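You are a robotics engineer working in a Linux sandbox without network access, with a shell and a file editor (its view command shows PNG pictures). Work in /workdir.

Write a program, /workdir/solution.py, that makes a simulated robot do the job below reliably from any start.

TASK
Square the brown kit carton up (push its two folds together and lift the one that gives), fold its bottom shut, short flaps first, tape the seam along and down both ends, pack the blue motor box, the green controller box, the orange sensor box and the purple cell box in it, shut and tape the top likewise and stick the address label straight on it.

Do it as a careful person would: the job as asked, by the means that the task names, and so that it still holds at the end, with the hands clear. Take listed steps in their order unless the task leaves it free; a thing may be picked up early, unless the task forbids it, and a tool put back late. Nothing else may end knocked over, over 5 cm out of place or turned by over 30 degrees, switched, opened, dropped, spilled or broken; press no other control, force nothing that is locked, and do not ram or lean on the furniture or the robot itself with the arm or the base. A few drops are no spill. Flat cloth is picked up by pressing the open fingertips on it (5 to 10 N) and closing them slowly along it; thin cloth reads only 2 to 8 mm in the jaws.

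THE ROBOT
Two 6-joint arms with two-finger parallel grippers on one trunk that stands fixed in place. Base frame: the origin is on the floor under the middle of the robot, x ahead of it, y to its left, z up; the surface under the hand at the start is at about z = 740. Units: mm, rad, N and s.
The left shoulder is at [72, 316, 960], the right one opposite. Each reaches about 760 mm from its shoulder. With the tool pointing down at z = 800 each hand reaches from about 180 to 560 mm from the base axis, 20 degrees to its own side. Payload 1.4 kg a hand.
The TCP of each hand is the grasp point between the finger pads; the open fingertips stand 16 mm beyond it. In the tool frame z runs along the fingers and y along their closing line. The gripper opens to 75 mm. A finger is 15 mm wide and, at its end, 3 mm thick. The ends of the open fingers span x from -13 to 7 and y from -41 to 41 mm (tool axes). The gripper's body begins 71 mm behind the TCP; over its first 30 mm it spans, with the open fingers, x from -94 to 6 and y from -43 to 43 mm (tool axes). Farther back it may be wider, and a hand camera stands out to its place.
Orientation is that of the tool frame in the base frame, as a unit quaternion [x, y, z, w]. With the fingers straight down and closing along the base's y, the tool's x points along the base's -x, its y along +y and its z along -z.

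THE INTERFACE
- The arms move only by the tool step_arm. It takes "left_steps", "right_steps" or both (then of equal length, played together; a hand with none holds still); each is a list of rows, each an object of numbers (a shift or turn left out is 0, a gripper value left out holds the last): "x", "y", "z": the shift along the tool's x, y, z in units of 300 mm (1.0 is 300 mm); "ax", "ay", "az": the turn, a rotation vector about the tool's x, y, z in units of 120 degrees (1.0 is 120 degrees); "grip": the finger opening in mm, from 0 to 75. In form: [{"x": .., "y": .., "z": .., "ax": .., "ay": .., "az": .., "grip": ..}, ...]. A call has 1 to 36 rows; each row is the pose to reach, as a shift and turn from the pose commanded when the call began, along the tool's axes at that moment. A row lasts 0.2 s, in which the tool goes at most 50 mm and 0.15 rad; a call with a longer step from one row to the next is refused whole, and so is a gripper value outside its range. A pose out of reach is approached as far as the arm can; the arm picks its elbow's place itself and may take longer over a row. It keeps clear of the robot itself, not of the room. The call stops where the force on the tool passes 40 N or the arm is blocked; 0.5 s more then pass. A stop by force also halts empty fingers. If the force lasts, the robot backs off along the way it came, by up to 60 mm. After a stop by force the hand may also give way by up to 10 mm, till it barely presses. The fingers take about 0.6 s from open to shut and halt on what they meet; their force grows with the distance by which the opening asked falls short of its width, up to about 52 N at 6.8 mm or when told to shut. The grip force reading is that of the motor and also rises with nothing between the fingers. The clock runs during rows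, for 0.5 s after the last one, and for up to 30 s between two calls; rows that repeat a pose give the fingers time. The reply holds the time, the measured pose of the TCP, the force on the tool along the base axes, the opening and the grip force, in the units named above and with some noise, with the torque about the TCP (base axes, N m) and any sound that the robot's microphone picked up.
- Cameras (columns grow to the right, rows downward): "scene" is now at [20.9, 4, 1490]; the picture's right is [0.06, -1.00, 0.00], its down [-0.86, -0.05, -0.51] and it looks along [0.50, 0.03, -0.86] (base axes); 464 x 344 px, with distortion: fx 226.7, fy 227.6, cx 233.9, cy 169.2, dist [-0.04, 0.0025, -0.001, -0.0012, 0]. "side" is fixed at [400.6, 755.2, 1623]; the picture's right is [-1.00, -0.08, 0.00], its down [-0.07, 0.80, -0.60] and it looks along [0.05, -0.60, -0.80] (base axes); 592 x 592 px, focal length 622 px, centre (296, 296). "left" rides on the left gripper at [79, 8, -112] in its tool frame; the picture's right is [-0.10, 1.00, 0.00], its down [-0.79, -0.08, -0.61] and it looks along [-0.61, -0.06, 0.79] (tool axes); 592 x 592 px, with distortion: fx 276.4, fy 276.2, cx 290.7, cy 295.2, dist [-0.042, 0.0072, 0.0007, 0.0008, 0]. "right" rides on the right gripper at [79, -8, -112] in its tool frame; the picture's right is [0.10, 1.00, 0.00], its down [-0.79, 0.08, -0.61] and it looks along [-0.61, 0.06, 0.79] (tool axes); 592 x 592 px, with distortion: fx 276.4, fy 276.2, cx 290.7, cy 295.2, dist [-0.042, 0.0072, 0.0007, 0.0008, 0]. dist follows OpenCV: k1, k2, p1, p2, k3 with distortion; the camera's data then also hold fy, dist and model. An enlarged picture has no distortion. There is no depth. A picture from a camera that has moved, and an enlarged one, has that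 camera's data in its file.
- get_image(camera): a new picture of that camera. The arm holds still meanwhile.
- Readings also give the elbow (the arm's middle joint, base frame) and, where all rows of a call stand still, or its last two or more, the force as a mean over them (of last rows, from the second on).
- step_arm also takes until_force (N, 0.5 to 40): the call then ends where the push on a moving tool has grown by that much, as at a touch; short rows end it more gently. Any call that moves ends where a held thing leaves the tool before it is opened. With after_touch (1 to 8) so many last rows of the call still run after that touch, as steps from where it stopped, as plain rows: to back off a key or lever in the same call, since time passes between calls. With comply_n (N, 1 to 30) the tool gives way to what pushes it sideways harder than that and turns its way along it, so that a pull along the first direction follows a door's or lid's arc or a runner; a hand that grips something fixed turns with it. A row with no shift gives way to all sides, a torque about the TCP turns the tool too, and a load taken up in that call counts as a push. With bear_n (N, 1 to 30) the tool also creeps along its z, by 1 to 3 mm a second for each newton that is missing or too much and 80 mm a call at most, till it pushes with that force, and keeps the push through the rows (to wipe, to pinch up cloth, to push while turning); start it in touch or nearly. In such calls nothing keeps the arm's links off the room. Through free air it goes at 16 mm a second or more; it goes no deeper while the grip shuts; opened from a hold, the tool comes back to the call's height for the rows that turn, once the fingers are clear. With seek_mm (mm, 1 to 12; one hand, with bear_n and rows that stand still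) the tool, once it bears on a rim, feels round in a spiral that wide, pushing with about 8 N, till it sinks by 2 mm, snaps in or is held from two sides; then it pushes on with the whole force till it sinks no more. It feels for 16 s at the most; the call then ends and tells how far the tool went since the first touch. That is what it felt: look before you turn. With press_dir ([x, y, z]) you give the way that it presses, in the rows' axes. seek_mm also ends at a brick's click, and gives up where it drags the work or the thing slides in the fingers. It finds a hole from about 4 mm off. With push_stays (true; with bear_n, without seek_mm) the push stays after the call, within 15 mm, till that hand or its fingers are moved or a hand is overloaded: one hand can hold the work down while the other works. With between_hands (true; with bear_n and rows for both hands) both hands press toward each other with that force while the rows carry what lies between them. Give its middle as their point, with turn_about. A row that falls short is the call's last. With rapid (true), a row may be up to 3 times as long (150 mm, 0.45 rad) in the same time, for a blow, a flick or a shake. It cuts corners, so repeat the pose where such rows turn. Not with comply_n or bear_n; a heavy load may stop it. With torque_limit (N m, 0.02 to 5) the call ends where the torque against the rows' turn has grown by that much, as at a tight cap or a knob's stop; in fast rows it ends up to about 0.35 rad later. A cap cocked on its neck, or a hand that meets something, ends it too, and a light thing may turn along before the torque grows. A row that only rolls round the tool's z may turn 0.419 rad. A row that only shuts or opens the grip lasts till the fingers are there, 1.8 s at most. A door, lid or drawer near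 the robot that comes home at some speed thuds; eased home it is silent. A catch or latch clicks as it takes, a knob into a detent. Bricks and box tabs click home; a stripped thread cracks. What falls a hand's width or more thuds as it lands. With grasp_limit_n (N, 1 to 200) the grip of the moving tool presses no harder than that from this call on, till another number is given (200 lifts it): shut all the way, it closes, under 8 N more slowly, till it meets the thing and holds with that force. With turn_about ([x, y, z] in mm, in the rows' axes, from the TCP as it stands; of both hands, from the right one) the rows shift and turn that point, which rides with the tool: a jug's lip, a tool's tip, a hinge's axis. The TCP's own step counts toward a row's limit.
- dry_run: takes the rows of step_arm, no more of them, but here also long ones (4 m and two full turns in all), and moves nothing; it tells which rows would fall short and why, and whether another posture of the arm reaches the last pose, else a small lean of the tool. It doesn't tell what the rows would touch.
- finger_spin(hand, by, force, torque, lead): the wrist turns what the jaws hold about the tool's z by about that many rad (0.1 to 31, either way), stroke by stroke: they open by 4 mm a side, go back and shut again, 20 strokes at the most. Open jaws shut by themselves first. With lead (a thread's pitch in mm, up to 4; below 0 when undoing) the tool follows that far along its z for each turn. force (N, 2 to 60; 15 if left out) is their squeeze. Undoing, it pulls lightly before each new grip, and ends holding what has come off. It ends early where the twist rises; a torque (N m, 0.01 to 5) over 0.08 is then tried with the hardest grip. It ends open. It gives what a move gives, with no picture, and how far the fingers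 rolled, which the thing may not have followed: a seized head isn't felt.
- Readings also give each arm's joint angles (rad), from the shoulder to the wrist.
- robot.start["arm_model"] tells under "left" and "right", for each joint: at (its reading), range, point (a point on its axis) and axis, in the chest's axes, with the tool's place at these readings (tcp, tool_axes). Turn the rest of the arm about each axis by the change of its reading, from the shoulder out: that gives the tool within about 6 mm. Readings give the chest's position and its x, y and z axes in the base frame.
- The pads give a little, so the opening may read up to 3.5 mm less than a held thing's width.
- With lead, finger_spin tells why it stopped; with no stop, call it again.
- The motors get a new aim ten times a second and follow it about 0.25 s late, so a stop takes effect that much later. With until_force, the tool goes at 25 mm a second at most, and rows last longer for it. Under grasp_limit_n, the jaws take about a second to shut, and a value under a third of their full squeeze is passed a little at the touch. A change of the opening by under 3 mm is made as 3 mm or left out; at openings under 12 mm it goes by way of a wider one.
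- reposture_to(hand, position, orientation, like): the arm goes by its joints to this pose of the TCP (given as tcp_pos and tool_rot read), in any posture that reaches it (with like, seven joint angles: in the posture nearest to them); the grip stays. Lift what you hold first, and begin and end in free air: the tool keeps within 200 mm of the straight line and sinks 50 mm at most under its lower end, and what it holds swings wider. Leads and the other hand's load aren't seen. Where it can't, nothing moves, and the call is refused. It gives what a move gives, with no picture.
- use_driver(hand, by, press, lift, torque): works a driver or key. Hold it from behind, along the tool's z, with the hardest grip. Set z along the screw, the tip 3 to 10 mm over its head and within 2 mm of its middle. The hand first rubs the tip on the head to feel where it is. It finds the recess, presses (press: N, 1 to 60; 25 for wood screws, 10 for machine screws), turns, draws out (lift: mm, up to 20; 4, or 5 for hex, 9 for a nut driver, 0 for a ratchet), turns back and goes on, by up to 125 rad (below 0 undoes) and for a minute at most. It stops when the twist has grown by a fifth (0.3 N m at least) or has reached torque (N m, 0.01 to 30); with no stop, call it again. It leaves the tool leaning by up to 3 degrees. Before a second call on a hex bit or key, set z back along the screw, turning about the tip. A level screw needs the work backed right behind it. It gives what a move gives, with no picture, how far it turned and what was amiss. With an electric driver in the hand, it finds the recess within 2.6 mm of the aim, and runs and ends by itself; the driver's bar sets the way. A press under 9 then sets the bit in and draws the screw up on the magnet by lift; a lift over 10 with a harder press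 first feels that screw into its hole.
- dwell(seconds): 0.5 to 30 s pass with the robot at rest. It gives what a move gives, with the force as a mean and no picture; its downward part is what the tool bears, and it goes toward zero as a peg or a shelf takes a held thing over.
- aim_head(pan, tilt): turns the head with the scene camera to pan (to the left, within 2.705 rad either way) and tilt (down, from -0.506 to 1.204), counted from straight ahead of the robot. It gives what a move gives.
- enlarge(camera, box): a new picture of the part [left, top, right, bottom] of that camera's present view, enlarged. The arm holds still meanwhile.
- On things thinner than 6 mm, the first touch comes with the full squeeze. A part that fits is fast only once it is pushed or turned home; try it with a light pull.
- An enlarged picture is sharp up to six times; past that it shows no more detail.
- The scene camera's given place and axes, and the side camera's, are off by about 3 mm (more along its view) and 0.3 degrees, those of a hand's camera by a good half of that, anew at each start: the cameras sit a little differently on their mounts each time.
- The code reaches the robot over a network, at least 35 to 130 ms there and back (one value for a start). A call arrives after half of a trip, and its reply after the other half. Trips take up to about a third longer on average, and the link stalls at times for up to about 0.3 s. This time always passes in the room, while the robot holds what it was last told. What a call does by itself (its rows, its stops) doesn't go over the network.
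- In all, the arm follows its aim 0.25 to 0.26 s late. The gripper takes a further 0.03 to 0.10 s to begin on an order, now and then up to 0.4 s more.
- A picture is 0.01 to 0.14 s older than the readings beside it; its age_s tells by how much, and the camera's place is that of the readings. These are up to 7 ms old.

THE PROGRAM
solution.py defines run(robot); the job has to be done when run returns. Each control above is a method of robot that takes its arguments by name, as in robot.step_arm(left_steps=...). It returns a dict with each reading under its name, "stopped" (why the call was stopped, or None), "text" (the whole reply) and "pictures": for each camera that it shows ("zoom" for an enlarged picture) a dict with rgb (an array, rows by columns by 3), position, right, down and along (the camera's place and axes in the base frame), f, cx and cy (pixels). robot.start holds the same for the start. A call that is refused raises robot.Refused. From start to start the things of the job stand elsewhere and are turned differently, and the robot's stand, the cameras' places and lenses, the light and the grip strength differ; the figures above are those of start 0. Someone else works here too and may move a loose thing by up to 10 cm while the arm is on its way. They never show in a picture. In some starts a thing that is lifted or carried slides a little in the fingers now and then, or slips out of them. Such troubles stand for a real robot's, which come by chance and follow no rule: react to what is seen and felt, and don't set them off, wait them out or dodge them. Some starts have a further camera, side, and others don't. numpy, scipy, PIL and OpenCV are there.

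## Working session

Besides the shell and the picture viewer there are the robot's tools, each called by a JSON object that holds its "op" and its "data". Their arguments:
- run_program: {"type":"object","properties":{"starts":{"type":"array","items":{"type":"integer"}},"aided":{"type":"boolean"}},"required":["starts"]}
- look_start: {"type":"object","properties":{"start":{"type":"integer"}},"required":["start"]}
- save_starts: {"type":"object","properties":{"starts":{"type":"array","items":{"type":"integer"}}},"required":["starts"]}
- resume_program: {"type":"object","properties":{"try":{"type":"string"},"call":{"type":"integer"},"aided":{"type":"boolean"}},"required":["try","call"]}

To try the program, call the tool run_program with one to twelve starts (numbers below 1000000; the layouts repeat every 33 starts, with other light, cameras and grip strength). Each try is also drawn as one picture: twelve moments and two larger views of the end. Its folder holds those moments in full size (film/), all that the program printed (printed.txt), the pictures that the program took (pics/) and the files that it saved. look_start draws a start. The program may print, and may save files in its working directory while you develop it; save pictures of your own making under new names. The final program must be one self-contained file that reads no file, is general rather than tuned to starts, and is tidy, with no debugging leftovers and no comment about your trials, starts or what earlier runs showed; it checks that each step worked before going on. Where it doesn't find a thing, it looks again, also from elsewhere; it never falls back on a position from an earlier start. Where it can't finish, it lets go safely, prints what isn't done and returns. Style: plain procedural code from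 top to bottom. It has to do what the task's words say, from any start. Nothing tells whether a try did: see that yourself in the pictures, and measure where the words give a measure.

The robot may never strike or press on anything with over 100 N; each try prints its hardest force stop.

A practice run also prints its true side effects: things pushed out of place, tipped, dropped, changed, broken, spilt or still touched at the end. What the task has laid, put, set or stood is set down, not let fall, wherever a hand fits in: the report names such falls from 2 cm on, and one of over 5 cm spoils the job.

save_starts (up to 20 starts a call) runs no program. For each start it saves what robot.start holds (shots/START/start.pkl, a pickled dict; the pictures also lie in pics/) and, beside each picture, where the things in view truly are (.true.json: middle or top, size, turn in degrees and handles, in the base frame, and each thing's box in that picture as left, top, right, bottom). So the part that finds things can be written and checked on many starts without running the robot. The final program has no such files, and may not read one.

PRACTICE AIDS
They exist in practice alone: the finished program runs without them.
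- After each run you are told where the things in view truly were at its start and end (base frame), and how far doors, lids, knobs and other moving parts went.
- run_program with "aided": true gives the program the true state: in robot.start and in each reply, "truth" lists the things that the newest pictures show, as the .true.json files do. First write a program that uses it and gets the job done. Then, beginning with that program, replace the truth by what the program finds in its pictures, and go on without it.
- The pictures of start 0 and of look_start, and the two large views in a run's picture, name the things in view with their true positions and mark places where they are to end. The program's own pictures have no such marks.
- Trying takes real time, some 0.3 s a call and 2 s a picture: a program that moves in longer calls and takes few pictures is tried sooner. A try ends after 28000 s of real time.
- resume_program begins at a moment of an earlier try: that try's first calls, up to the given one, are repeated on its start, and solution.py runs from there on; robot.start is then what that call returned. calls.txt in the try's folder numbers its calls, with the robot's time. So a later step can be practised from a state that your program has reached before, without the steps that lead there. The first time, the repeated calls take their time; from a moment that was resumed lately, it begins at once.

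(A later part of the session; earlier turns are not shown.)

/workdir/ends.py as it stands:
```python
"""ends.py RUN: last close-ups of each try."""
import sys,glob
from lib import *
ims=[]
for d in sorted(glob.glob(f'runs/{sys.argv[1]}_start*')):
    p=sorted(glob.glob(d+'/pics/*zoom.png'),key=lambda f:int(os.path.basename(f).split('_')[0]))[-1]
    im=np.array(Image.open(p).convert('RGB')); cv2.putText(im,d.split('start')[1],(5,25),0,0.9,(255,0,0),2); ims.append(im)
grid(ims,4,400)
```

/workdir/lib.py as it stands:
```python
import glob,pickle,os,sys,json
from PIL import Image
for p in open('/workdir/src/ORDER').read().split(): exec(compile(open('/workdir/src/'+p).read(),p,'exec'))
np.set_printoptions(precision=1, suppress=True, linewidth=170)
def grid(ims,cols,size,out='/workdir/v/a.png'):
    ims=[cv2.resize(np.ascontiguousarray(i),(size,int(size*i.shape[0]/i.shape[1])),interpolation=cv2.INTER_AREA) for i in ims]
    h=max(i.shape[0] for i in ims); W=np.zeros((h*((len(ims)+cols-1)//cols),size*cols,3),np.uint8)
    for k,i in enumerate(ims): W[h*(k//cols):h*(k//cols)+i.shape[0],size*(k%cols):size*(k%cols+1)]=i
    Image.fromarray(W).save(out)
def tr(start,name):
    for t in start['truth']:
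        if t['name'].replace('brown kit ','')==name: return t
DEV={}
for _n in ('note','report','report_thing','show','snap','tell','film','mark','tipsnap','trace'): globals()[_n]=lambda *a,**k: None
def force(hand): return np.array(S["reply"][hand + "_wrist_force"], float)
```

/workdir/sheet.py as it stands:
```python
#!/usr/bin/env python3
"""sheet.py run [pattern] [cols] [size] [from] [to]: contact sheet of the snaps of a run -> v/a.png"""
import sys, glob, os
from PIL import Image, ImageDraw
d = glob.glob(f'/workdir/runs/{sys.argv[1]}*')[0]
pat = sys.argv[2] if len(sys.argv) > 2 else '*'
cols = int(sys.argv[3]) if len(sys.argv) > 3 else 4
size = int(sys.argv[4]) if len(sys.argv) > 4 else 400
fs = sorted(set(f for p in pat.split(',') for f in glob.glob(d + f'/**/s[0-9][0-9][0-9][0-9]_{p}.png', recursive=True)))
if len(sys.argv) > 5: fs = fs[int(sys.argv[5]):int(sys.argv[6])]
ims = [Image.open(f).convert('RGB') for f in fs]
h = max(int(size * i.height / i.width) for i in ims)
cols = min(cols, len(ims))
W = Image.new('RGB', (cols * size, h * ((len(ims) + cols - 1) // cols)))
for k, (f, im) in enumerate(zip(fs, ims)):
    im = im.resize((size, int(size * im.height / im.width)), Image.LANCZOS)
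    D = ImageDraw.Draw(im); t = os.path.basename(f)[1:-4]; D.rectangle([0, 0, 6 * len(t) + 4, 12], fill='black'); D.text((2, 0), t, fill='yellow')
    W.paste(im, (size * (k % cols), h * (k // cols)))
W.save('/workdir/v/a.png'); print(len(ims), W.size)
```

View /workdir/v/seams109.png

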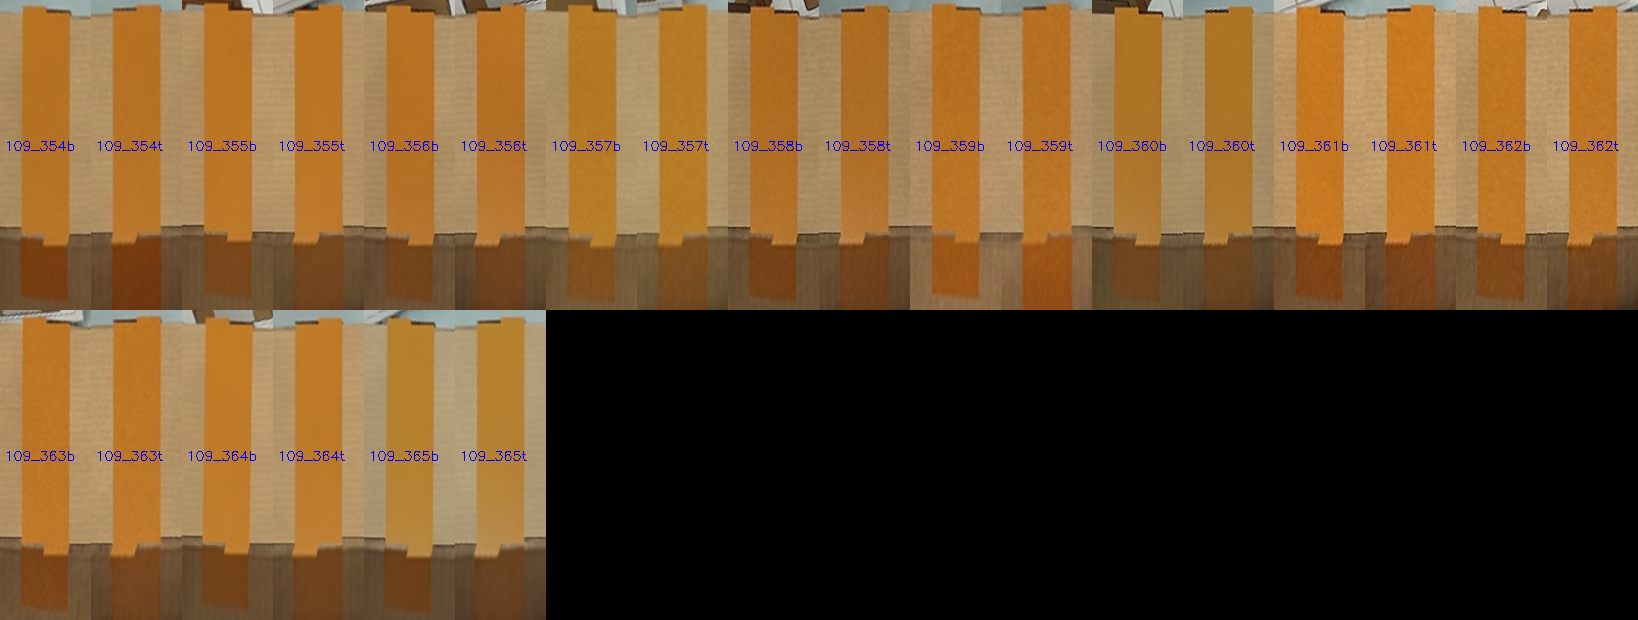

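```bash
cd /workdir && python3 ends.py 109 && cp v/a.png v/ends109.png && for d in runs/109_start*; do echo -n "$d: "; cat $d/printed.txt | tr '\n' ' '; grep -c -i "snap" $d/calls.txt; done; head -c 1500 runs/109_start354/calls.txt
```

```text
runs/109_start354: The carton is packed, taped and labelled. 0
runs/109_start355: The carton is packed, taped and labelled. 0
runs/109_start356: The carton is packed, taped and labelled. 0
runs/109_start357: The carton is packed, taped and labelled. 0
runs/109_start358: The carton is packed, taped and labelled. 0
runs/109_start359: The carton is packed, taped and labelled. 0
runs/109_start360: The carton is packed, taped and labelled. 0
runs/109_start361: The carton is packed, taped and labelled. 0
runs/109_start362: The carton is packed, taped and labelled. 0
runs/109_start363: The carton is packed, taped and labelled. 0
runs/109_start364: The carton is packed, taped and labelled. 0
runs/109_start365: The carton is packed, taped and labelled. 0
1 4.0 s step_arm
2 5.1 s aim_head
3 5.2 s get_image
4 5.4 s enlarge
5 9.2 s step_arm
6 10.6 s step_arm
7 10.6 s get_image
8 10.7 s get_image
9 13.8 s step_arm
10 15.0 s step_arm
11 15.0 s get_image
12 15.1 s get_image
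13 18.2 s step_arm
14 18.3 s get_image
15 18.4 s get_image
16 21.7 s step_arm
17 21.8 s get_image
18 21.9 s get_image
19 25.2 s step_arm
20 25.3 s get_image
21 25.4 s get_image
22 34.7 s step_arm
23 35.5 s step_arm
24 35.5 s enlarge
25 35.8 s enlarge
26 36.7 s step_arm
27 36.8 s enlarge
28 37.0 s enlarge
29 37.9 s step_arm
30 37.9 s enlarge
31 38.1 s enlarge
32 39.0 s step_arm
33 39.0 s enlarge
34 39.3 s enlarge
35 40.2 s step_arm
36 40.3 s enlarge
37 40.5 s enlarge
38 41.4 s step_arm
39 41.5 s enlarge
40 41.7 s enlarge
41 41.9 s get_image
42 45.5 s step_arm
43 45.5 s get_image
44 47.1 s step_arm
45 47.9 s step_arm
46 48.9 s step_arm
47 53.1 s step_arm
48 54.1 s step_arm
49 54.8 s step_arm
50 55.6 s step_arm
51 56.6 s step_arm
52 56.6 s get_image
53 59.6 s step_arm
54 59.6 s enlarge
55 63.8 s step_arm
56 63.8 s enlarge
57 65.8 s step_arm
58 68.4 s step_arm
59 69.2 s step_arm
60 70.7 s step_arm
61 71.5 s step_arm
62 72.9 s step_arm
63 76.3 s step_arm
64 76.3 s enlarge
65 79.1 s step_arm
66 79.2 s enlarge
67 81.3 s step_arm
68 82.1 s step_arm
69 83.7 s step_arm
70 86.0 s step_arm
71 87.6 s step_arm
72 88.5 s step_arm
73 90.3 s step_arm
74 92.1 s step_arm
75 94.5 s step_arm
76 96.9 s step_arm
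77 103.5 s dwell
78 106.8 s step_arm
79 107.6 s step_arm
80 109.0 s step_
```

View /workdir/v/ends109.png

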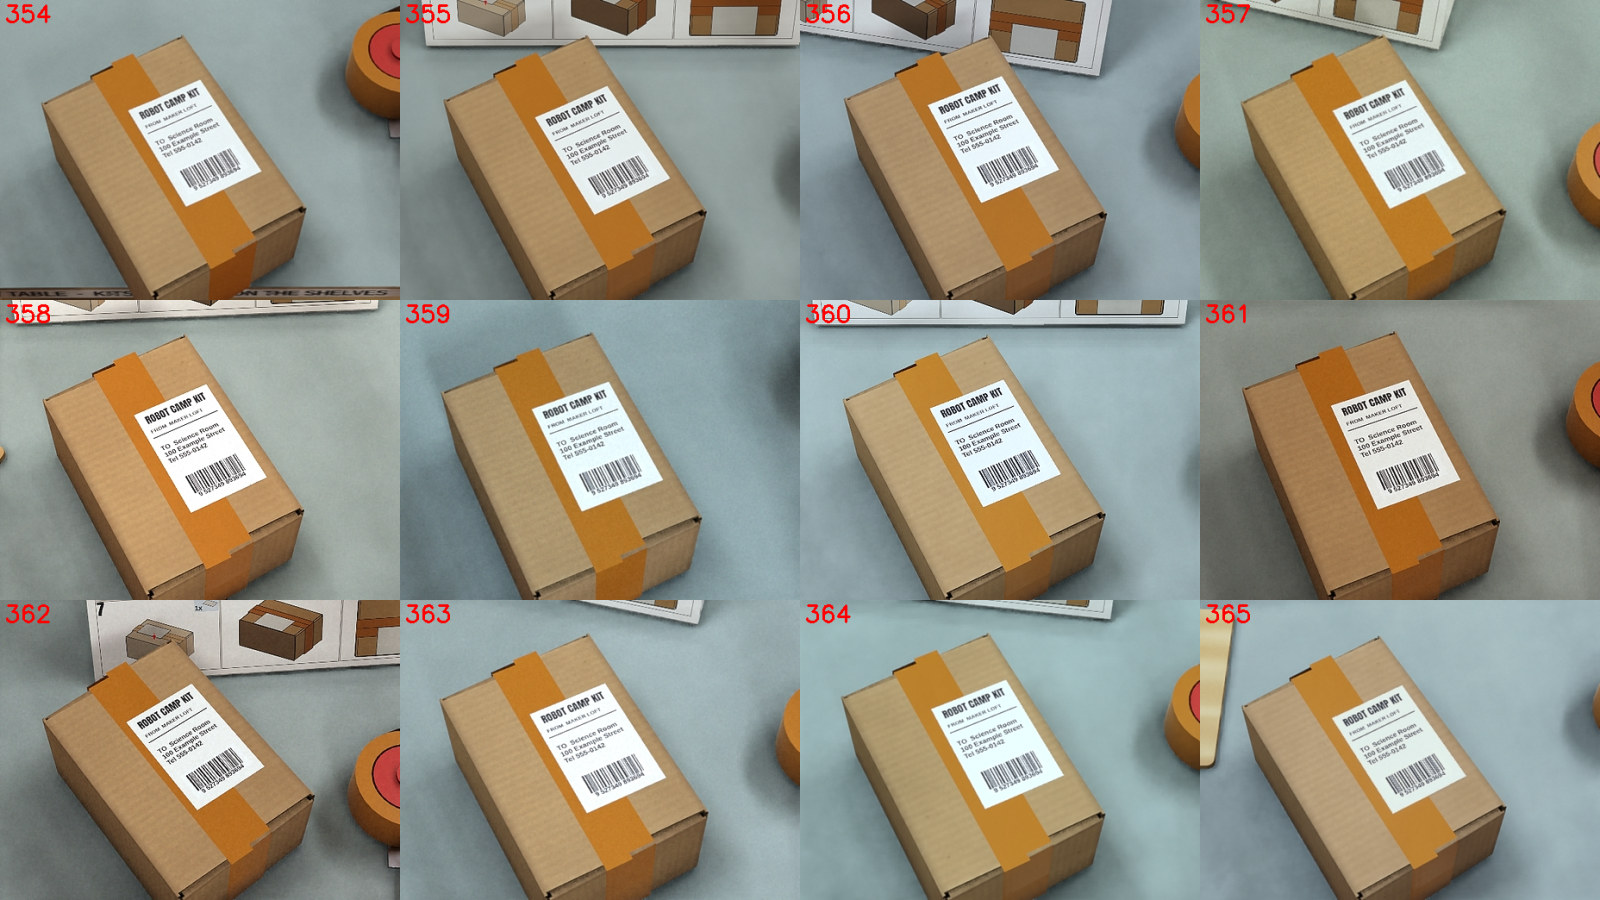

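```bash
cd /workdir && for d in runs/109_start*; do echo "$d side pics: $(ls $d/pics | grep -c side) film: $(ls $d/film | tr '\n' ' ' | cut -c1-200)"; done; ls runs/109_start354
```

```text
runs/109_start354 side pics: 2 film: 00_0s.png 01_35s.png 02_53s.png 03_92s.png 04_125s.png 05_195s.png 06_244s.png 07_336s.png 08_420s.png 09_585s.png 10_686s.png 11_768s.png 
runs/109_start355 side pics: 2 film: 00_0s.png 01_22s.png 02_58s.png 03_82s.png 04_126s.png 05_168s.png 06_242s.png 07_300s.png 08_424s.png 09_530s.png 10_692s.png 11_764s.png 
runs/109_start356 side pics: 2 film: 00_0s.png 01_28s.png 02_52s.png 03_86s.png 04_123s.png 05_180s.png 06_228s.png 07_319s.png 08_449s.png 09_593s.png 10_659s.png 11_765s.png 
runs/109_start357 side pics: 2 film: 00_0s.png 01_28s.png 02_53s.png 03_89s.png 04_122s.png 05_175s.png 06_218s.png 07_308s.png 08_384s.png 09_533s.png 10_625s.png 11_725s.png 
runs/109_start358 side pics: 2 film: 00_0s.png 01_42s.png 02_63s.png 03_101s.png 04_131s.png 05_186s.png 06_231s.png 07_326s.png 08_404s.png 09_563s.png 10_661s.png 11_755s.png 
runs/109_start359 side pics: 2 film: 00_0s.png 01_18s.png 02_55s.png 03_80s.png 04_129s.png 05_163s.png 06_230s.png 07_292s.png 08_409s.png 09_509s.png 10_663s.png 11_706s.png 
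runs/109_start360 side pics: 2 film: 00_0s.png 01_22s.png 02_62s.png 03_86s.png 04_127s.png 05_170s.png 06_238s.png 07_297s.png 08_414s.png 09_515s.png 10_669s.png 11_717s.png 
runs/109_start361 side pics: 2 film: 00_0s.png 01_38s.png 02_58s.png 03_94s.png 04_127s.png 05_187s.png 06_233s.png 07_328s.png 08_412s.png 09_573s.png 10_675s.png 11_758s.png 
runs/109_start362 side pics: 2 film: 00_0s.png 01_23s.png 02_64s.png 03_91s.png 04_126s.png 05_158s.png 06_231s.png 07_292s.png 08_363s.png 09_456s.png 10_640s.png 11_730s.png 
runs/109_start363 side pics: 2 film: 00_0s.png 01_20s.png 02_60s.png 03_90s.png 04_124s.png 05_182s.png 06_226s.png 07_319s.png 08_398s.png 09_490s.png 10_677s.png 11_722s.png 
runs/109_start364 side pics: 2 film: 00_0s.png 01_35s.png 02_57s.png 03_92s.png 04_126s.png 05_182s.png 06_227s.png 07_321s.png 08_400s.png 09_552s.png 10_646s.png 11_750s.png 
runs/109_start365 side pics: 2 film: 00_0s.png 01_37s.png 02_56s.png 03_93s.png 04_128s.png 05_191s.png 06_239s.png 07_334s.png 08_462s.png 09_612s.png 10_679s.png 11_761s.png 
calls.txt
film
film.png
pics
printed.txt
solution.py
```

```bash
cd /workdir && ls runs/107_start342 | tr '\n' ' ' | cut -c1-1500; echo; ls runs/109_start354/pics | grep side; grep -n "def film" -A10 src/dev.py | cut -c1-200; ls runs/108_start352 | tr '\n' ' '
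```

```text
calls.txt film film.png log.txt mark_blue.pkl mark_bottom_up.pkl mark_faced.pkl mark_green.pkl mark_long-1.pkl mark_long1.pkl mark_on_end.pkl mark_orange.pkl mark_purple.pkl mark_short-1.pkl mark_short1.pkl mark_step0.pkl mark_step1.pkl mark_step2.pkl mark_step3.pkl mark_step4.pkl mark_step5.pkl mark_step6.pkl mark_step7.pkl mark_step8.pkl mark_surveyed.pkl mark_upright.pkl n0022_calibration.pkl n0057_carton.pkl n0059_carton.pkl n0078_carton.pkl n0081_carton.pkl n0092_carton.pkl n0094_carton.pkl n0112_carton.pkl n0115_carton.pkl n0124_carton.pkl n0126_carton.pkl n0187_carton.pkl n0189_carton.pkl n0201_carton.pkl n0203_carton.pkl n0215_carton.pkl n0217_carton.pkl n0225_carton.pkl n0234_carton.pkl n0246_carton.pkl n0255_carton.pkl n0266_carton.pkl n0275_carton.pkl n0287_carton.pkl n0297_carton.pkl n0309_carton.pkl n0311_carton.pkl n0329_carton.pkl n0332_carton.pkl n0341_carton.pkl n0343_carton.pkl n0400_carton.pkl n0416_carton.pkl n0427_carton.pkl n0438_carton.pkl n0456_carton.pkl n0457_label.pkl out.txt pics printed.txt rec.jsonl s0072_over.png s0085_li.png s0087_tu.png s0089_do.png s0108_deep.png s0113_short.png s0163_mid.png s0172_down.png s0175_off.png s0193_li.png s0195_tu.png s0197_do.png s0207_li.png s0209_tu.png s0211_do.png s0232_lifted.png s0241_in.png s0244_outl.png s0253_lifted.png s0261_in.png s0264_outl.png s0273_lifted.png s0282_in.png s0285_outl.png s0295_lifted.png s0304_in.png s0307_outl.png s0325_deep.png s0330_short.png s0376_mid.png s0385_down.png s0388_off

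000_side.json
000_side.png
176:def film(name, centre=(430, 0, 860), span=560):
177-    if DEV.get("film"):
178-        snap(name, "side" if "side" in DEV.setdefault("cams", list(S["robot"].start["pictures"]) + ["side"] * (start_no() == 45)) else "scene", vec(*centre), span); tell(name)
179-
180-
181-def trace():
182-    import traceback
183-    print(traceback.format_exc()[-900:])
184-
185-
186-def work(first=0):
calls.txt film film.png log.txt mark_faced.pkl n0422_carton.pkl n0423_carton.pkl n0435_carton.pkl n0437_carton.pkl n0447_carton.pkl n0458_carton.pkl n0476_carton.pkl n0477_label.pkl out.txt pics printed.txt rec.jsonl s0427_slid.png s0440_slid.png s0466_laid.png solution.py 
```

```bash
cd /workdir && ./sheet.py 107 's*_laid.png' 4 400 && cp v/a.png v/laid107.png
```

```text
Traceback (most recent call last):
  File "/workdir/./sheet.py", line 12, in <module>
    h = max(int(size * i.height / i.width) for i in ims)
ValueError: max() iterable argument is empty
```

View /workdir/v/laid107.png

```text
The path /workdir/v/laid107.png does not exist. Please provide a valid path.
```

```bash
cd /workdir && cat > la.py <<'EOF'
from lib import *
ims=[]
for d in sorted(glob.glob('runs/107_start*')):
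    f=sorted(glob.glob(d+'/s*_laid.png'))[-1]
    im=np.array(Image.open(f).convert('RGB')); cv2.putText(im,d.split('start')[1],(5,25),0,0.9,(255,0,0),2); ims.append(im)
grid(ims,4,400,'v/laid107.png')
EOF
python3 la.py
```

```text
(no output)
```

View /workdir/v/laid107.png

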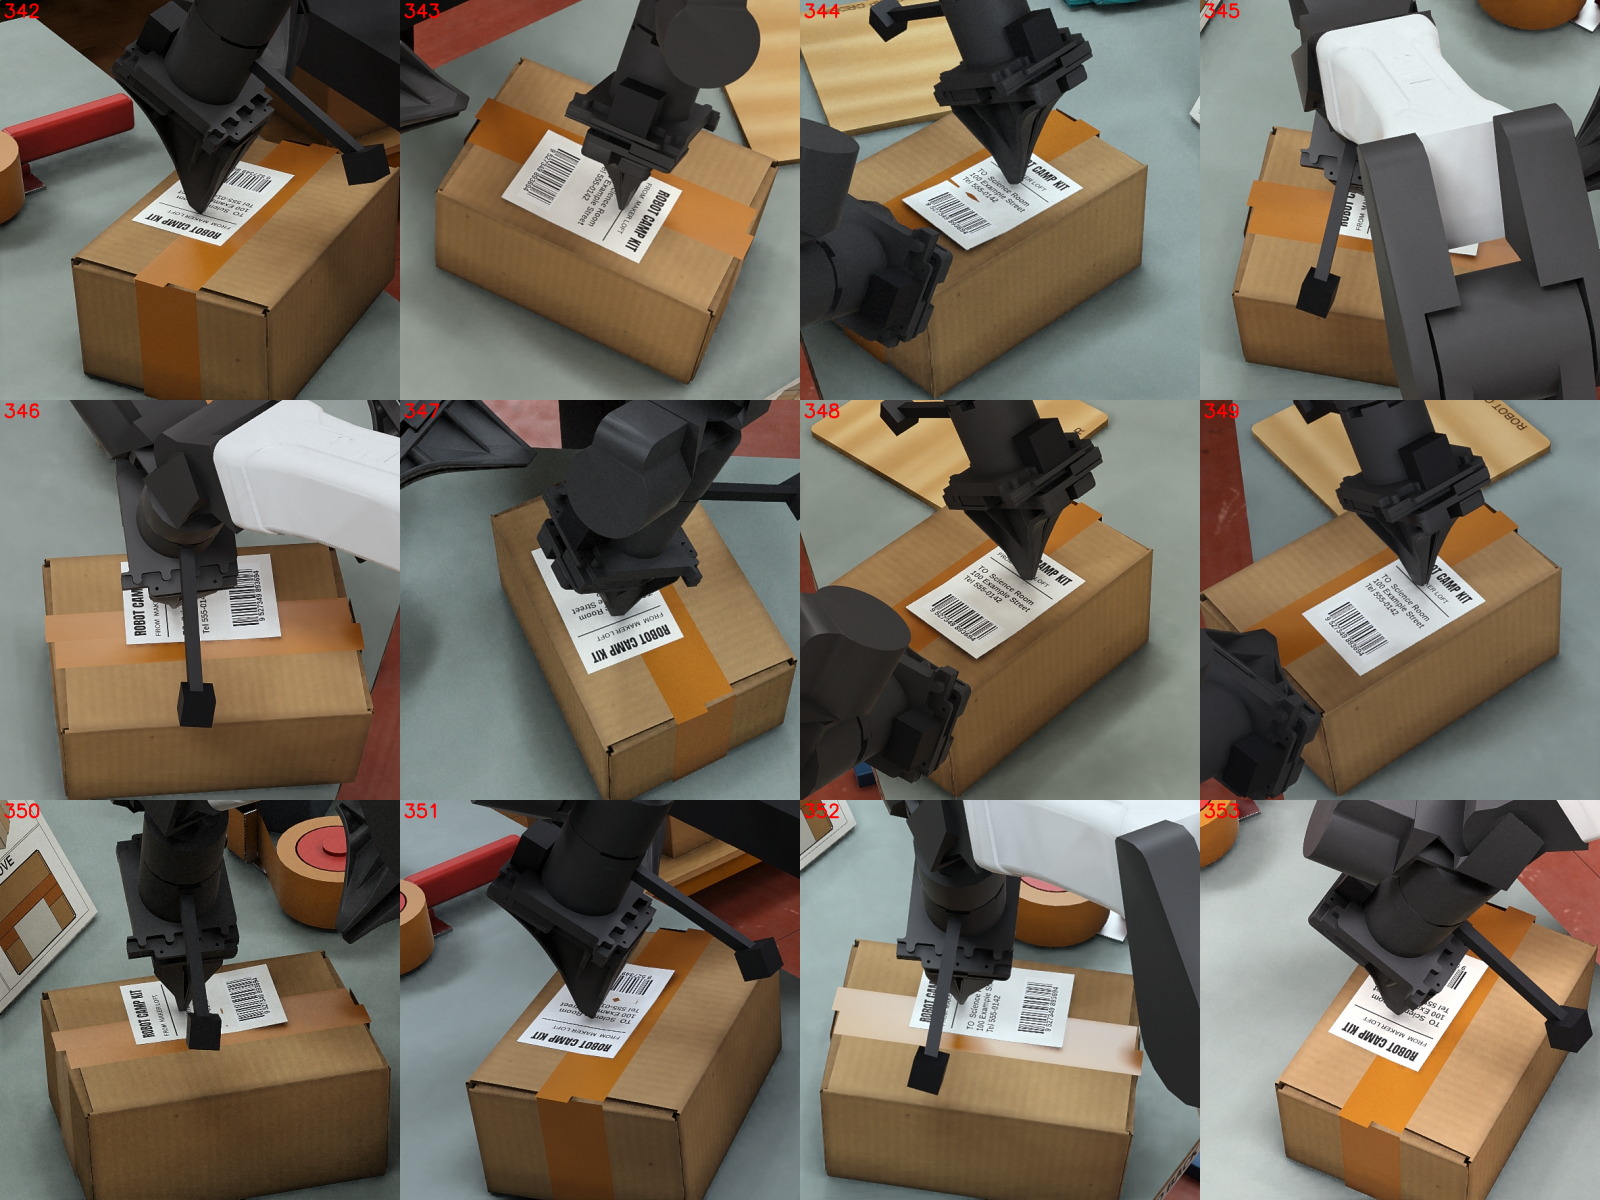

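{"op": "run_program", "data": {"starts": [366,367,368,369,370,371,372,373,374,375,376,377], "aided": false}}

```text
start 366: the program ran to its end; ended at 729 s after 438 calls; force stops 0; side effects: none; picture: runs/110_start366/film.png
truly, at the start (base frame, mm): brown kit carton middle [384.0, 60.0, 742.0], turned -76.0 degrees; blue motor box middle [437.0, 393.0, 762.0], turned -172.0 degrees; brown kit carton inside top [341.0, 49.0, 818.0], turned -76.0 degrees; green controller box middle [337.0, 387.0, 759.0], turned -179.0 degrees; orange sensor box middle [428.0, 500.0, 760.0], turned 179.0 degrees; purple cell box middle [328.0, 494.0, 759.0], turned -170.0 degrees; address label middle [411.0, -463.0, 815.0], turned -71.0 degrees; label feeder middle [435.0, -454.0, 777.0], turned -71.0 degrees; red tape gun middle [405.0, -287.0, 769.0], turned -5.0 degrees; order board middle [382.0, 446.0, 744.0], turned -175.0 degrees; brown kit carton left wall middle [376.0, 94.0, 748.0], turned to 2.0 degrees (shut 90.0, open 0.0); brown kit carton left bottom flap middle [293.0, 73.0, 748.0], turned to 0.0 degrees (shut 90.0, open 0.0); brown kit carton left top flap middle [458.0, 115.0, 748.0], turned to 0.0 degrees (shut 90.0, open 0.0); brown kit carton right bottom flap middle [347.0, -141.0, 744.0], turned to -0.0 degrees (shut 90.0, open 0.0); brown kit carton back bottom flap middle [335.0, -107.0, 751.0], turned to 0.0 degrees (shut 90.0, open 0.0); brown kit carton front bottom flap middle [298.0, 38.0, 742.0], turned to 0.0 degrees (shut 90.0, open 0.0)
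truly, at the end (base frame, mm): brown kit carton middle [357.0, 79.0, 792.0], turned 32.0 degrees; blue motor box middle [418.0, 85.0, 761.0], turned -58.0 degrees; brown kit carton inside top [398.0, 13.0, 748.0], turned 32.0 degrees; green controller box middle [343.0, 34.0, 758.0], turned 120.0 degrees; orange sensor box middle [450.0, 23.0, 759.0], turned 122.0 degrees; purple cell box middle [386.0, -20.0, 758.0], turned -57.0 degrees; address label middle [421.0, -15.0, 845.0], turned -58.0 degrees; order board middle [382.0, 446.0, 744.0], turned -175.0 degrees; label feeder middle [435.0, -454.0, 777.0], turned -71.0 degrees; red tape gun middle [405.0, -287.0, 769.0], turned -6.0 degrees
truly, parts that move: brown kit carton left wall turns from 90 (shut) to 0 (open) degrees: 2 at the start, 2 to 135 on the way, 87.4 at the end; brown kit carton left bottom flap turns from 90 (shut) to 0 (open) degrees: 0 at the start, 0 to 157.9 on the way, 89.7 at the end; brown kit carton left top flap turns from 90 (shut) to 0 (open) degrees: 0 at the start, 0 to 156.3 on the way, 94.5 at the end; brown kit carton right bottom flap turns from 90 (shut) to 0 (open) degrees: -0 at the start, -0 to 159.6 on the way, 89.7 at the end; brown kit carton back bottom flap turns from 90 (shut) to 0 (open) degrees: 0 at the start, 0 to 90.5 on the way, 90 at the end; brown kit carton front bottom flap turns from 90 (shut) to 0 (open) degrees: 0 at the start, -0.8 to 90.6 on the way, 90 at the end; brown kit carton right wall turns from 90 (shut) to 0 (open) degrees: 2 at the start, 2 to 135 on the way, 87.4 at the end; brown kit carton back wall turns from 90 (shut) to 0 (open) degrees: 178 at the start, 45 to 178 on the way, 92.6 at the end
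The carton is packed, taped and labelled.

start 367: the program ran to its end; ended at 773 s after 452 calls; force stops 0; side effects: none; picture: runs/110_start367/film.png
truly, at the start (base frame, mm): brown kit carton middle [506.0, 72.0, 742.0], turned -85.0 degrees; blue motor box middle [574.0, 316.0, 762.0], turned -153.0 degrees; brown kit carton inside top [462.0, 68.0, 818.0], turned -85.0 degrees; green controller box middle [482.0, 278.0, 759.0], turned -160.0 degrees; orange sensor box middle [530.0, 415.0, 760.0], turned -162.0 degrees; purple cell box middle [438.0, 376.0, 759.0], turned -151.0 degrees; address label middle [581.0, -391.0, 815.0], turned -87.0 degrees; brown kit carton front bottom flap middle [418.0, 63.0, 742.0], turned to 0.0 degrees (shut 90.0, open 0.0); brown kit carton back bottom flap middle [432.0, -86.0, 751.0], turned to 0.0 degrees (shut 90.0, open 0.0); brown kit carton left bottom flap middle [418.0, 99.0, 748.0], turned to 0.0 degrees (shut 90.0, open 0.0); brown kit carton right bottom flap middle [439.0, -120.0, 744.0], turned to -0.0 degrees (shut 90.0, open 0.0); brown kit carton back wall middle [521.0, -77.0, 751.0], turned to 178.0 degrees (shut 90.0, open 0.0); brown kit carton left wall middle [503.0, 107.0, 748.0], turned to 2.0 degrees (shut 90.0, open 0.0); brown kit carton front top flap middle [595.0, 80.0, 742.0], turned to 0.0 degrees (shut 90.0, open 0.0); brown kit carton back top flap middle [609.0, -69.0, 751.0], turned to 0.0 degrees (shut 90.0, open 0.0); brown kit carton left top flap middle [588.0, 115.0, 748.0], turned to 0.0 degrees (shut 90.0, open 0.0)
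truly, at the end (base frame, mm): brown kit carton middle [376.0, 91.0, 792.0], turned 28.0 degrees; blue motor box middle [441.0, 91.0, 761.0], turned -61.0 degrees; brown kit carton inside top [412.0, 23.0, 748.0], turned 28.0 degrees; green controller box middle [357.0, 47.0, 758.0], turned 118.0 degrees; orange sensor box middle [462.0, 27.0, 759.0], turned 116.0 degrees; purple cell box middle [398.0, -10.0, 758.0], turned 118.0 degrees; address label middle [423.0, 0.0, 845.0], turned -64.0 degrees; order board middle [505.0, 349.0, 744.0], turned -156.0 degrees
truly, parts that move: brown kit carton front bottom flap turns from 90 (shut) to 0 (open) degrees: 0 at the start, -0.4 to 90.6 on the way, 90 at the end; brown kit carton back bottom flap turns from 90 (shut) to 0 (open) degrees: 0 at the start, 0 to 90.5 on the way, 90 at the end; brown kit carton left bottom flap turns from 90 (shut) to 0 (open) degrees: 0 at the start, 0 to 159.8 on the way, 89.7 at the end; brown kit carton right bottom flap turns from 90 (shut) to 0 (open) degrees: -0 at the start, -0 to 160.8 on the way, 89.8 at the end; brown kit carton back wall turns from 90 (shut) to 0 (open) degrees: 178 at the start, 45 to 178 on the way, 92.6 at the end; brown kit carton left wall turns from 90 (shut) to 0 (open) degrees: 2 at the start, 2 to 135 on the way, 87.4 at the end; brown kit carton front top flap turns from 90 (shut) to 0 (open) degrees: 0 at the start, 0 to 90.4 on the way, 90.1 at the end; brown kit carton back top flap turns from 90 (shut) to 0 (open) degrees: 0 at the start, -1.8 to 90.4 on the way, 90.3 at the end
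The carton is packed, taped and labelled.

start 368: the program ran to its end; ended at 738 s after 445 calls; force stops 0; side effects: none; picture: runs/110_start368/film.png
truly, at the start (base frame, mm): brown kit carton middle [395.0, -30.0, 742.0], turned -92.0 degrees; blue motor box middle [240.0, 245.0, 762.0], turned 82.0 degrees; brown kit carton inside top [351.0, -29.0, 818.0], turned -92.0 degrees; green controller box middle [263.0, 343.0, 759.0], turned 75.0 degrees; orange sensor box middle [346.0, 224.0, 760.0], turned 73.0 degrees; purple cell box middle [368.0, 322.0, 759.0], turned 84.0 degrees; address label middle [440.0, -536.0, 815.0], turned -88.0 degrees; order board middle [307.0, 283.0, 744.0], turned 79.0 degrees; red tape gun middle [372.0, -389.0, 769.0], turned -2.0 degrees; brown kit carton left bottom flap middle [311.0, 7.0, 748.0], turned to 0.0 degrees (shut 90.0, open 0.0); brown kit carton left wall middle [396.0, 5.0, 748.0], turned to 2.0 degrees (shut 90.0, open 0.0); label feeder middle [466.0, -535.0, 777.0], turned -88.0 degrees; brown kit carton front bottom flap middle [306.0, -28.0, 742.0], turned to 0.0 degrees (shut 90.0, open 0.0); brown kit carton left top flap middle [481.0, 2.0, 748.0], turned to 0.0 degrees (shut 90.0, open 0.0); brown kit carton right bottom flap middle [305.0, -213.0, 744.0], turned to -0.0 degrees (shut 90.0, open 0.0); brown kit carton front top flap middle [484.0, -33.0, 742.0], turned to 0.0 degrees (shut 90.0, open 0.0)
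truly, at the end (base frame, mm): brown kit carton middle [375.0, 73.0, 792.0], turned 30.0 degrees; blue motor box middle [443.0, 73.0, 761.0], turned -60.0 degrees; brown kit carton inside top [413.0, 6.0, 748.0], turned 30.0 degrees; green controller box middle [359.0, 26.0, 758.0], turned -55.0 degrees; orange sensor box middle [473.0, 18.0, 759.0], turned -61.0 degrees; purple cell box middle [405.0, -24.0, 757.0], turned -60.0 degrees; address label middle [426.0, -17.0, 845.0], turned -62.0 degrees; red tape gun middle [375.0, -384.0, 769.0], turned -3.0 degrees; label feeder middle [466.0, -535.0, 777.0], turned -88.0 degrees; order board middle [307.0, 283.0, 744.0], turned 79.0 degrees
truly, parts that move: brown kit carton left bottom flap turns from 90 (shut) to 0 (open) degrees: 0 at the start, 0 to 156.6 on the way, 89.7 at the end; brown kit carton left wall turns from 90 (shut) to 0 (open) degrees: 2 at the start, 2 to 135 on the way, 87.4 at the end; brown kit carton front bottom flap turns from 90 (shut) to 0 (open) degrees: 0 at the start, -0.6 to 90.4 on the way, 90 at the end; brown kit carton left top flap turns from 90 (shut) to 0 (open) degrees: 0 at the start, 0 to 156.9 on the way, 94.9 at the end; brown kit carton right bottom flap turns from 90 (shut) to 0 (open) degrees: -0 at the start, -0 to 153.1 on the way, 89.7 at the end; brown kit carton front top flap turns from 90 (shut) to 0 (open) degrees: 0 at the start, 0 to 90.4 on the way, 89.8 at the end; brown kit carton back bottom flap turns from 90 (shut) to 0 (open) degrees: 0 at the start, -1.1 to 90.4 on the way, 90 at the end; brown kit carton right wall turns from 90 (shut) to 0 (open) degrees: 2 at the start, 2 to 135 on the way, 87.4 at the end
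The carton is packed, taped and labelled.

start 369: the program ran to its end; ended at 737 s after 446 calls; force stops 0; side effects: none; picture: runs/110_start369/film.png
truly, at the start (base frame, mm): brown kit carton middle [445.0, 82.0, 742.0], turned -88.0 degrees; blue motor box middle [519.0, 365.0, 762.0], turned -94.0 degrees; brown kit carton inside top [400.0, 81.0, 818.0], turned -88.0 degrees; green controller box middle [503.0, 267.0, 759.0], turned -101.0 degrees; orange sensor box middle [412.0, 379.0, 760.0], turned -103.0 degrees; purple cell box middle [397.0, 280.0, 759.0], turned -92.0 degrees; address label middle [492.0, -395.0, 815.0], turned -111.0 degrees; brown kit carton back bottom flap middle [360.0, -70.0, 751.0], turned to 0.0 degrees (shut 90.0, open 0.0); brown kit carton front bottom flap middle [356.0, 80.0, 742.0], turned to 0.0 degrees (shut 90.0, open 0.0); brown kit carton right bottom flap middle [365.0, -105.0, 744.0], turned to -0.0 degrees (shut 90.0, open 0.0); brown kit carton left bottom flap middle [359.0, 115.0, 748.0], turned to 0.0 degrees (shut 90.0, open 0.0); brown kit carton back wall middle [449.0, -67.0, 751.0], turned to 178.0 degrees (shut 90.0, open 0.0); brown kit carton left wall middle [444.0, 118.0, 748.0], turned to 2.0 degrees (shut 90.0, open 0.0); red tape gun middle [417.0, -239.0, 769.0], turned -3.0 degrees; brown kit carton back top flap middle [538.0, -65.0, 751.0], turned to 0.0 degrees (shut 90.0, open 0.0); brown kit carton right top flap middle [535.0, -100.0, 744.0], turned to -0.0 degrees (shut 90.0, open 0.0)
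truly, at the end (base frame, mm): brown kit carton middle [376.0, 84.0, 792.0], turned 29.0 degrees; blue motor box middle [365.0, 47.0, 760.0], turned 119.0 degrees; brown kit carton inside top [413.0, 16.0, 748.0], turned 29.0 degrees; green controller box middle [383.0, -17.0, 758.0], turned 112.0 degrees; orange sensor box middle [432.0, 84.0, 759.0], turned 118.0 degrees; purple cell box middle [467.0, 23.0, 758.0], turned 118.0 degrees; address label middle [431.0, -9.0, 845.0], turned -62.0 degrees; order board middle [455.0, 323.0, 744.0], turned -97.0 degrees; label feeder middle [517.0, -405.0, 777.0], turned -111.0 degrees; red tape gun middle [415.0, -235.0, 769.0], turned 0.0 degrees
truly, parts that move: brown kit carton back bottom flap turns from 90 (shut) to 0 (open) degrees: 0 at the start, 0 to 90.4 on the way, 90 at the end; brown kit carton front bottom flap turns from 90 (shut) to 0 (open) degrees: 0 at the start, -0.8 to 90.5 on the way, 90 at the end; brown kit carton right bottom flap turns from 90 (shut) to 0 (open) degrees: -0 at the start, -0 to 153.6 on the way, 89.7 at the end; brown kit carton left bottom flap turns from 90 (shut) to 0 (open) degrees: 0 at the start, 0 to 156.4 on the way, 89.7 at the end; brown kit carton back wall turns from 90 (shut) to 0 (open) degrees: 178 at the start, 45 to 178 on the way, 92.5 at the end; brown kit carton left wall turns from 90 (shut) to 0 (open) degrees: 2 at the start, 2 to 135 on the way, 87.5 at the end; brown kit carton back top flap turns from 90 (shut) to 0 (open) degrees: 0 at the start, -0.4 to 90.4 on the way, 90.4 at the end; brown kit carton right top flap turns from 90 (shut) to 0 (open) degrees: -0 at the start, -0 to 152.2 on the way, 92.2 at the end
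The carton is packed, taped and labelled.

start 370: the program ran to its end; ended at 713 s after 427 calls; force stops 0; side effects: none; picture: runs/110_start370/film.png
truly, at the start (base frame, mm): brown kit carton middle [472.0, 32.0, 742.0], turned -97.0 degrees; blue motor box middle [495.0, 370.0, 762.0], turned -169.0 degrees; brown kit carton inside top [428.0, 37.0, 818.0], turned -97.0 degrees; green controller box middle [396.0, 360.0, 759.0], turned -176.0 degrees; orange sensor box middle [481.0, 477.0, 760.0], turned -178.0 degrees; purple cell box middle [382.0, 466.0, 759.0], turned -167.0 degrees; address label middle [482.0, -470.0, 815.0], turned -71.0 degrees; label feeder middle [506.0, -461.0, 777.0], turned -71.0 degrees; red tape gun middle [458.0, -295.0, 769.0], turned -2.0 degrees; order board middle [438.0, 421.0, 744.0], turned -172.0 degrees; brown kit carton right bottom flap middle [365.0, -141.0, 744.0], turned to -0.0 degrees (shut 90.0, open 0.0); brown kit carton right wall middle [449.0, -152.0, 744.0], turned to 2.0 degrees (shut 90.0, open 0.0); brown kit carton back bottom flap middle [366.0, -106.0, 751.0], turned to 0.0 degrees (shut 90.0, open 0.0); brown kit carton back wall middle [454.0, -117.0, 751.0], turned to 178.0 degrees (shut 90.0, open 0.0); brown kit carton back top flap middle [542.0, -128.0, 751.0], turned to 0.0 degrees (shut 90.0, open 0.0)
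truly, at the end (base frame, mm): brown kit carton middle [393.0, 94.0, 792.0], turned 30.0 degrees; blue motor box middle [459.0, 96.0, 761.0], turned 121.0 degrees; brown kit carton inside top [431.0, 28.0, 748.0], turned 30.0 degrees; green controller box middle [382.0, 52.0, 758.0], turned 120.0 degrees; orange sensor box middle [480.0, 36.0, 759.0], turned -61.0 degrees; purple cell box middle [422.0, -3.0, 757.0], turned 117.0 degrees; address label middle [448.0, 4.0, 845.0], turned -62.0 degrees; order board middle [438.0, 421.0, 744.0], turned -172.0 degrees; label feeder middle [506.0, -461.0, 777.0], turned -71.0 degrees; red tape gun middle [452.0, -293.0, 769.0], turned 1.0 degrees
truly, parts that move: brown kit carton right bottom flap turns from 90 (shut) to 0 (open) degrees: -0 at the start, -0 to 157.5 on the way, 89.7 at the end; brown kit carton right wall turns from 90 (shut) to 0 (open) degrees: 2 at the start, 2 to 135 on the way, 87.4 at the end; brown kit carton back bottom flap turns from 90 (shut) to 0 (open) degrees: 0 at the start, 0 to 90.5 on the way, 90 at the end; brown kit carton back wall turns from 90 (shut) to 0 (open) degrees: 178 at the start, 45 to 178 on the way, 92.6 at the end; brown kit carton back top flap turns from 90 (shut) to 0 (open) degrees: 0 at the start, -0.4 to 90.4 on the way, 90.3 at the end; brown kit carton left bottom flap turns from 90 (shut) to 0 (open) degrees: 0 at the start, 0 to 163.2 on the way, 89.7 at the end; brown kit carton left wall turns from 90 (shut) to 0 (open) degrees: 2 at the start, 2 to 135 on the way, 87.4 at the end; brown kit carton front bottom flap turns from 90 (shut) to 0 (open) degrees: 0 at the start, 0 to 90.6 on the way, 90 at the end
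The carton is packed, taped and labelled.

start 371: the program ran to its end; ended at 748 s after 446 calls; force stops 0; side effects: none; picture: runs/110_start371/film.png
truly, at the start (base frame, mm): brown kit carton middle [411.0, 68.0, 742.0], turned -81.0 degrees; blue motor box middle [507.0, 341.0, 762.0], turned -151.0 degrees; brown kit carton inside top [367.0, 61.0, 818.0], turned -81.0 degrees; green controller box middle [416.0, 300.0, 759.0], turned -158.0 degrees; orange sensor box middle [460.0, 438.0, 760.0], turned -160.0 degrees; purple cell box middle [369.0, 397.0, 759.0], turned -149.0 degrees; address label middle [513.0, -403.0, 815.0], turned -87.0 degrees; label feeder middle [539.0, -402.0, 777.0], turned -87.0 degrees; red tape gun middle [520.0, -251.0, 769.0], turned 1.0 degrees; brown kit carton right bottom flap middle [357.0, -128.0, 744.0], turned to -0.0 degrees (shut 90.0, open 0.0); brown kit carton back bottom flap middle [347.0, -94.0, 751.0], turned to 0.0 degrees (shut 90.0, open 0.0); brown kit carton right wall middle [441.0, -115.0, 744.0], turned to 2.0 degrees (shut 90.0, open 0.0); order board middle [437.0, 372.0, 744.0], turned -154.0 degrees; brown kit carton back wall middle [435.0, -80.0, 751.0], turned to 178.0 degrees (shut 90.0, open 0.0); brown kit carton back top flap middle [523.0, -66.0, 751.0], turned to 0.0 degrees (shut 90.0, open 0.0)
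truly, at the end (base frame, mm): brown kit carton middle [459.0, -45.0, 792.0], turned -153.0 degrees; blue motor box middle [394.0, -48.0, 761.0], turned -63.0 degrees; brown kit carton inside top [424.0, 23.0, 748.0], turned -153.0 degrees; green controller box middle [477.0, -1.0, 758.0], turned -63.0 degrees; orange sensor box middle [372.0, 18.0, 759.0], turned -64.0 degrees; purple cell box middle [436.0, 55.0, 757.0], turned -63.0 degrees; address label middle [434.0, -3.0, 845.0], turned -64.0 degrees; order board middle [437.0, 372.0, 744.0], turned -154.0 degrees; label feeder middle [539.0, -402.0, 777.0], turned -87.0 degrees
truly, parts that move: brown kit carton right bottom flap turns from 90 (shut) to 0 (open) degrees: -0 at the start, -0 to 154.4 on the way, 89.9 at the end; brown kit carton back bottom flap turns from 90 (shut) to 0 (open) degrees: 0 at the start, 0 to 90.4 on the way, 90 at the end; brown kit carton right wall turns from 90 (shut) to 0 (open) degrees: 2 at the start, 2 to 135 on the way, 87.4 at the end; brown kit carton back wall turns from 90 (shut) to 0 (open) degrees: 178 at the start, 45 to 178 on the way, 92.6 at the end; brown kit carton back top flap turns from 90 (shut) to 0 (open) degrees: 0 at the start, -0.5 to 90.3 on the way, 90.2 at the end; brown kit carton left top flap turns from 90 (shut) to 0 (open) degrees: 0 at the start, 0 to 155.4 on the way, 94 at the end; brown kit carton left wall turns from 90 (shut) to 0 (open) degrees: 2 at the start, 2 to 135 on the way, 87.4 at the end; brown kit carton front top flap turns from 90 (shut) to 0 (open) degrees: 0 at the start, -0.8 to 90.5 on the way, 90.4 at the end
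The carton is packed, taped and labelled.

start 372: the program ran to its end; ended at 757 s after 456 calls; force stops 0; side effects: none; picture: runs/110_start372/film.png
truly, at the start (base frame, mm): brown kit carton middle [464.0, -26.0, 742.0], turned -92.0 degrees; blue motor box middle [439.0, 160.0, 762.0], turned 100.0 degrees; brown kit carton inside top [419.0, -24.0, 818.0], turned -92.0 degrees; green controller box middle [429.0, 260.0, 759.0], turned 93.0 degrees; orange sensor box middle [546.0, 174.0, 760.0], turned 91.0 degrees; purple cell box middle [535.0, 273.0, 759.0], turned 102.0 degrees; address label middle [476.0, -513.0, 815.0], turned -82.0 degrees; brown kit carton back bottom flap middle [370.0, -173.0, 751.0], turned to 0.0 degrees (shut 90.0, open 0.0); brown kit carton front bottom flap middle [375.0, -23.0, 742.0], turned to 0.0 degrees (shut 90.0, open 0.0); brown kit carton left bottom flap middle [380.0, 12.0, 748.0], turned to 0.0 degrees (shut 90.0, open 0.0); brown kit carton back wall middle [459.0, -176.0, 751.0], turned to 178.0 degrees (shut 90.0, open 0.0); brown kit carton left wall middle [465.0, 9.0, 748.0], turned to 2.0 degrees (shut 90.0, open 0.0); brown kit carton back top flap middle [548.0, -179.0, 751.0], turned to 0.0 degrees (shut 90.0, open 0.0); brown kit carton front top flap middle [553.0, -29.0, 742.0], turned to 0.0 degrees (shut 90.0, open 0.0); brown kit carton left top flap middle [550.0, 6.0, 748.0], turned to 0.0 degrees (shut 90.0, open 0.0); red tape gun middle [506.0, -356.0, 769.0], turned 2.0 degrees
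truly, at the end (base frame, mm): brown kit carton middle [364.0, 18.0, 792.0], turned 29.0 degrees; blue motor box middle [429.0, 20.0, 761.0], turned -59.0 degrees; brown kit carton inside top [402.0, -49.0, 748.0], turned 29.0 degrees; green controller box middle [347.0, -27.0, 758.0], turned -61.0 degrees; orange sensor box middle [459.0, -40.0, 759.0], turned -61.0 degrees; purple cell box middle [390.0, -79.0, 757.0], turned -61.0 degrees; address label middle [409.0, -74.0, 845.0], turned -62.0 degrees; label feeder middle [502.0, -510.0, 777.0], turned -82.0 degrees; red tape gun middle [505.0, -363.0, 769.0], turned -1.0 degrees
truly, parts that move: brown kit carton back bottom flap turns from 90 (shut) to 0 (open) degrees: 0 at the start, -0.7 to 90.5 on the way, 90 at the end; brown kit carton front bottom flap turns from 90 (shut) to 0 (open) degrees: 0 at the start, -0.4 to 90.6 on the way, 90 at the end; brown kit carton left bottom flap turns from 90 (shut) to 0 (open) degrees: 0 at the start, 0 to 163.2 on the way, 89.7 at the end; brown kit carton back wall turns from 90 (shut) to 0 (open) degrees: 178 at the start, 45 to 178 on the way, 92.6 at the end; brown kit carton left wall turns from 90 (shut) to 0 (open) degrees: 2 at the start, 2 to 135 on the way, 87.4 at the end; brown kit carton back top flap turns from 90 (shut) to 0 (open) degrees: 0 at the start, -1.6 to 90.4 on the way, 90.3 at the end; brown kit carton front top flap turns from 90 (shut) to 0 (open) degrees: 0 at the start, 0 to 90.5 on the way, 90.1 at the end; brown kit carton left top flap turns from 90 (shut) to 0 (open) degrees: 0 at the start, 0 to 161.5 on the way, 97.9 at the end
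The carton is packed, taped and labelled.

start 373: the program ran to its end; ended at 746 s after 438 calls; force stops 0; side effects: none; picture: runs/110_start373/film.png
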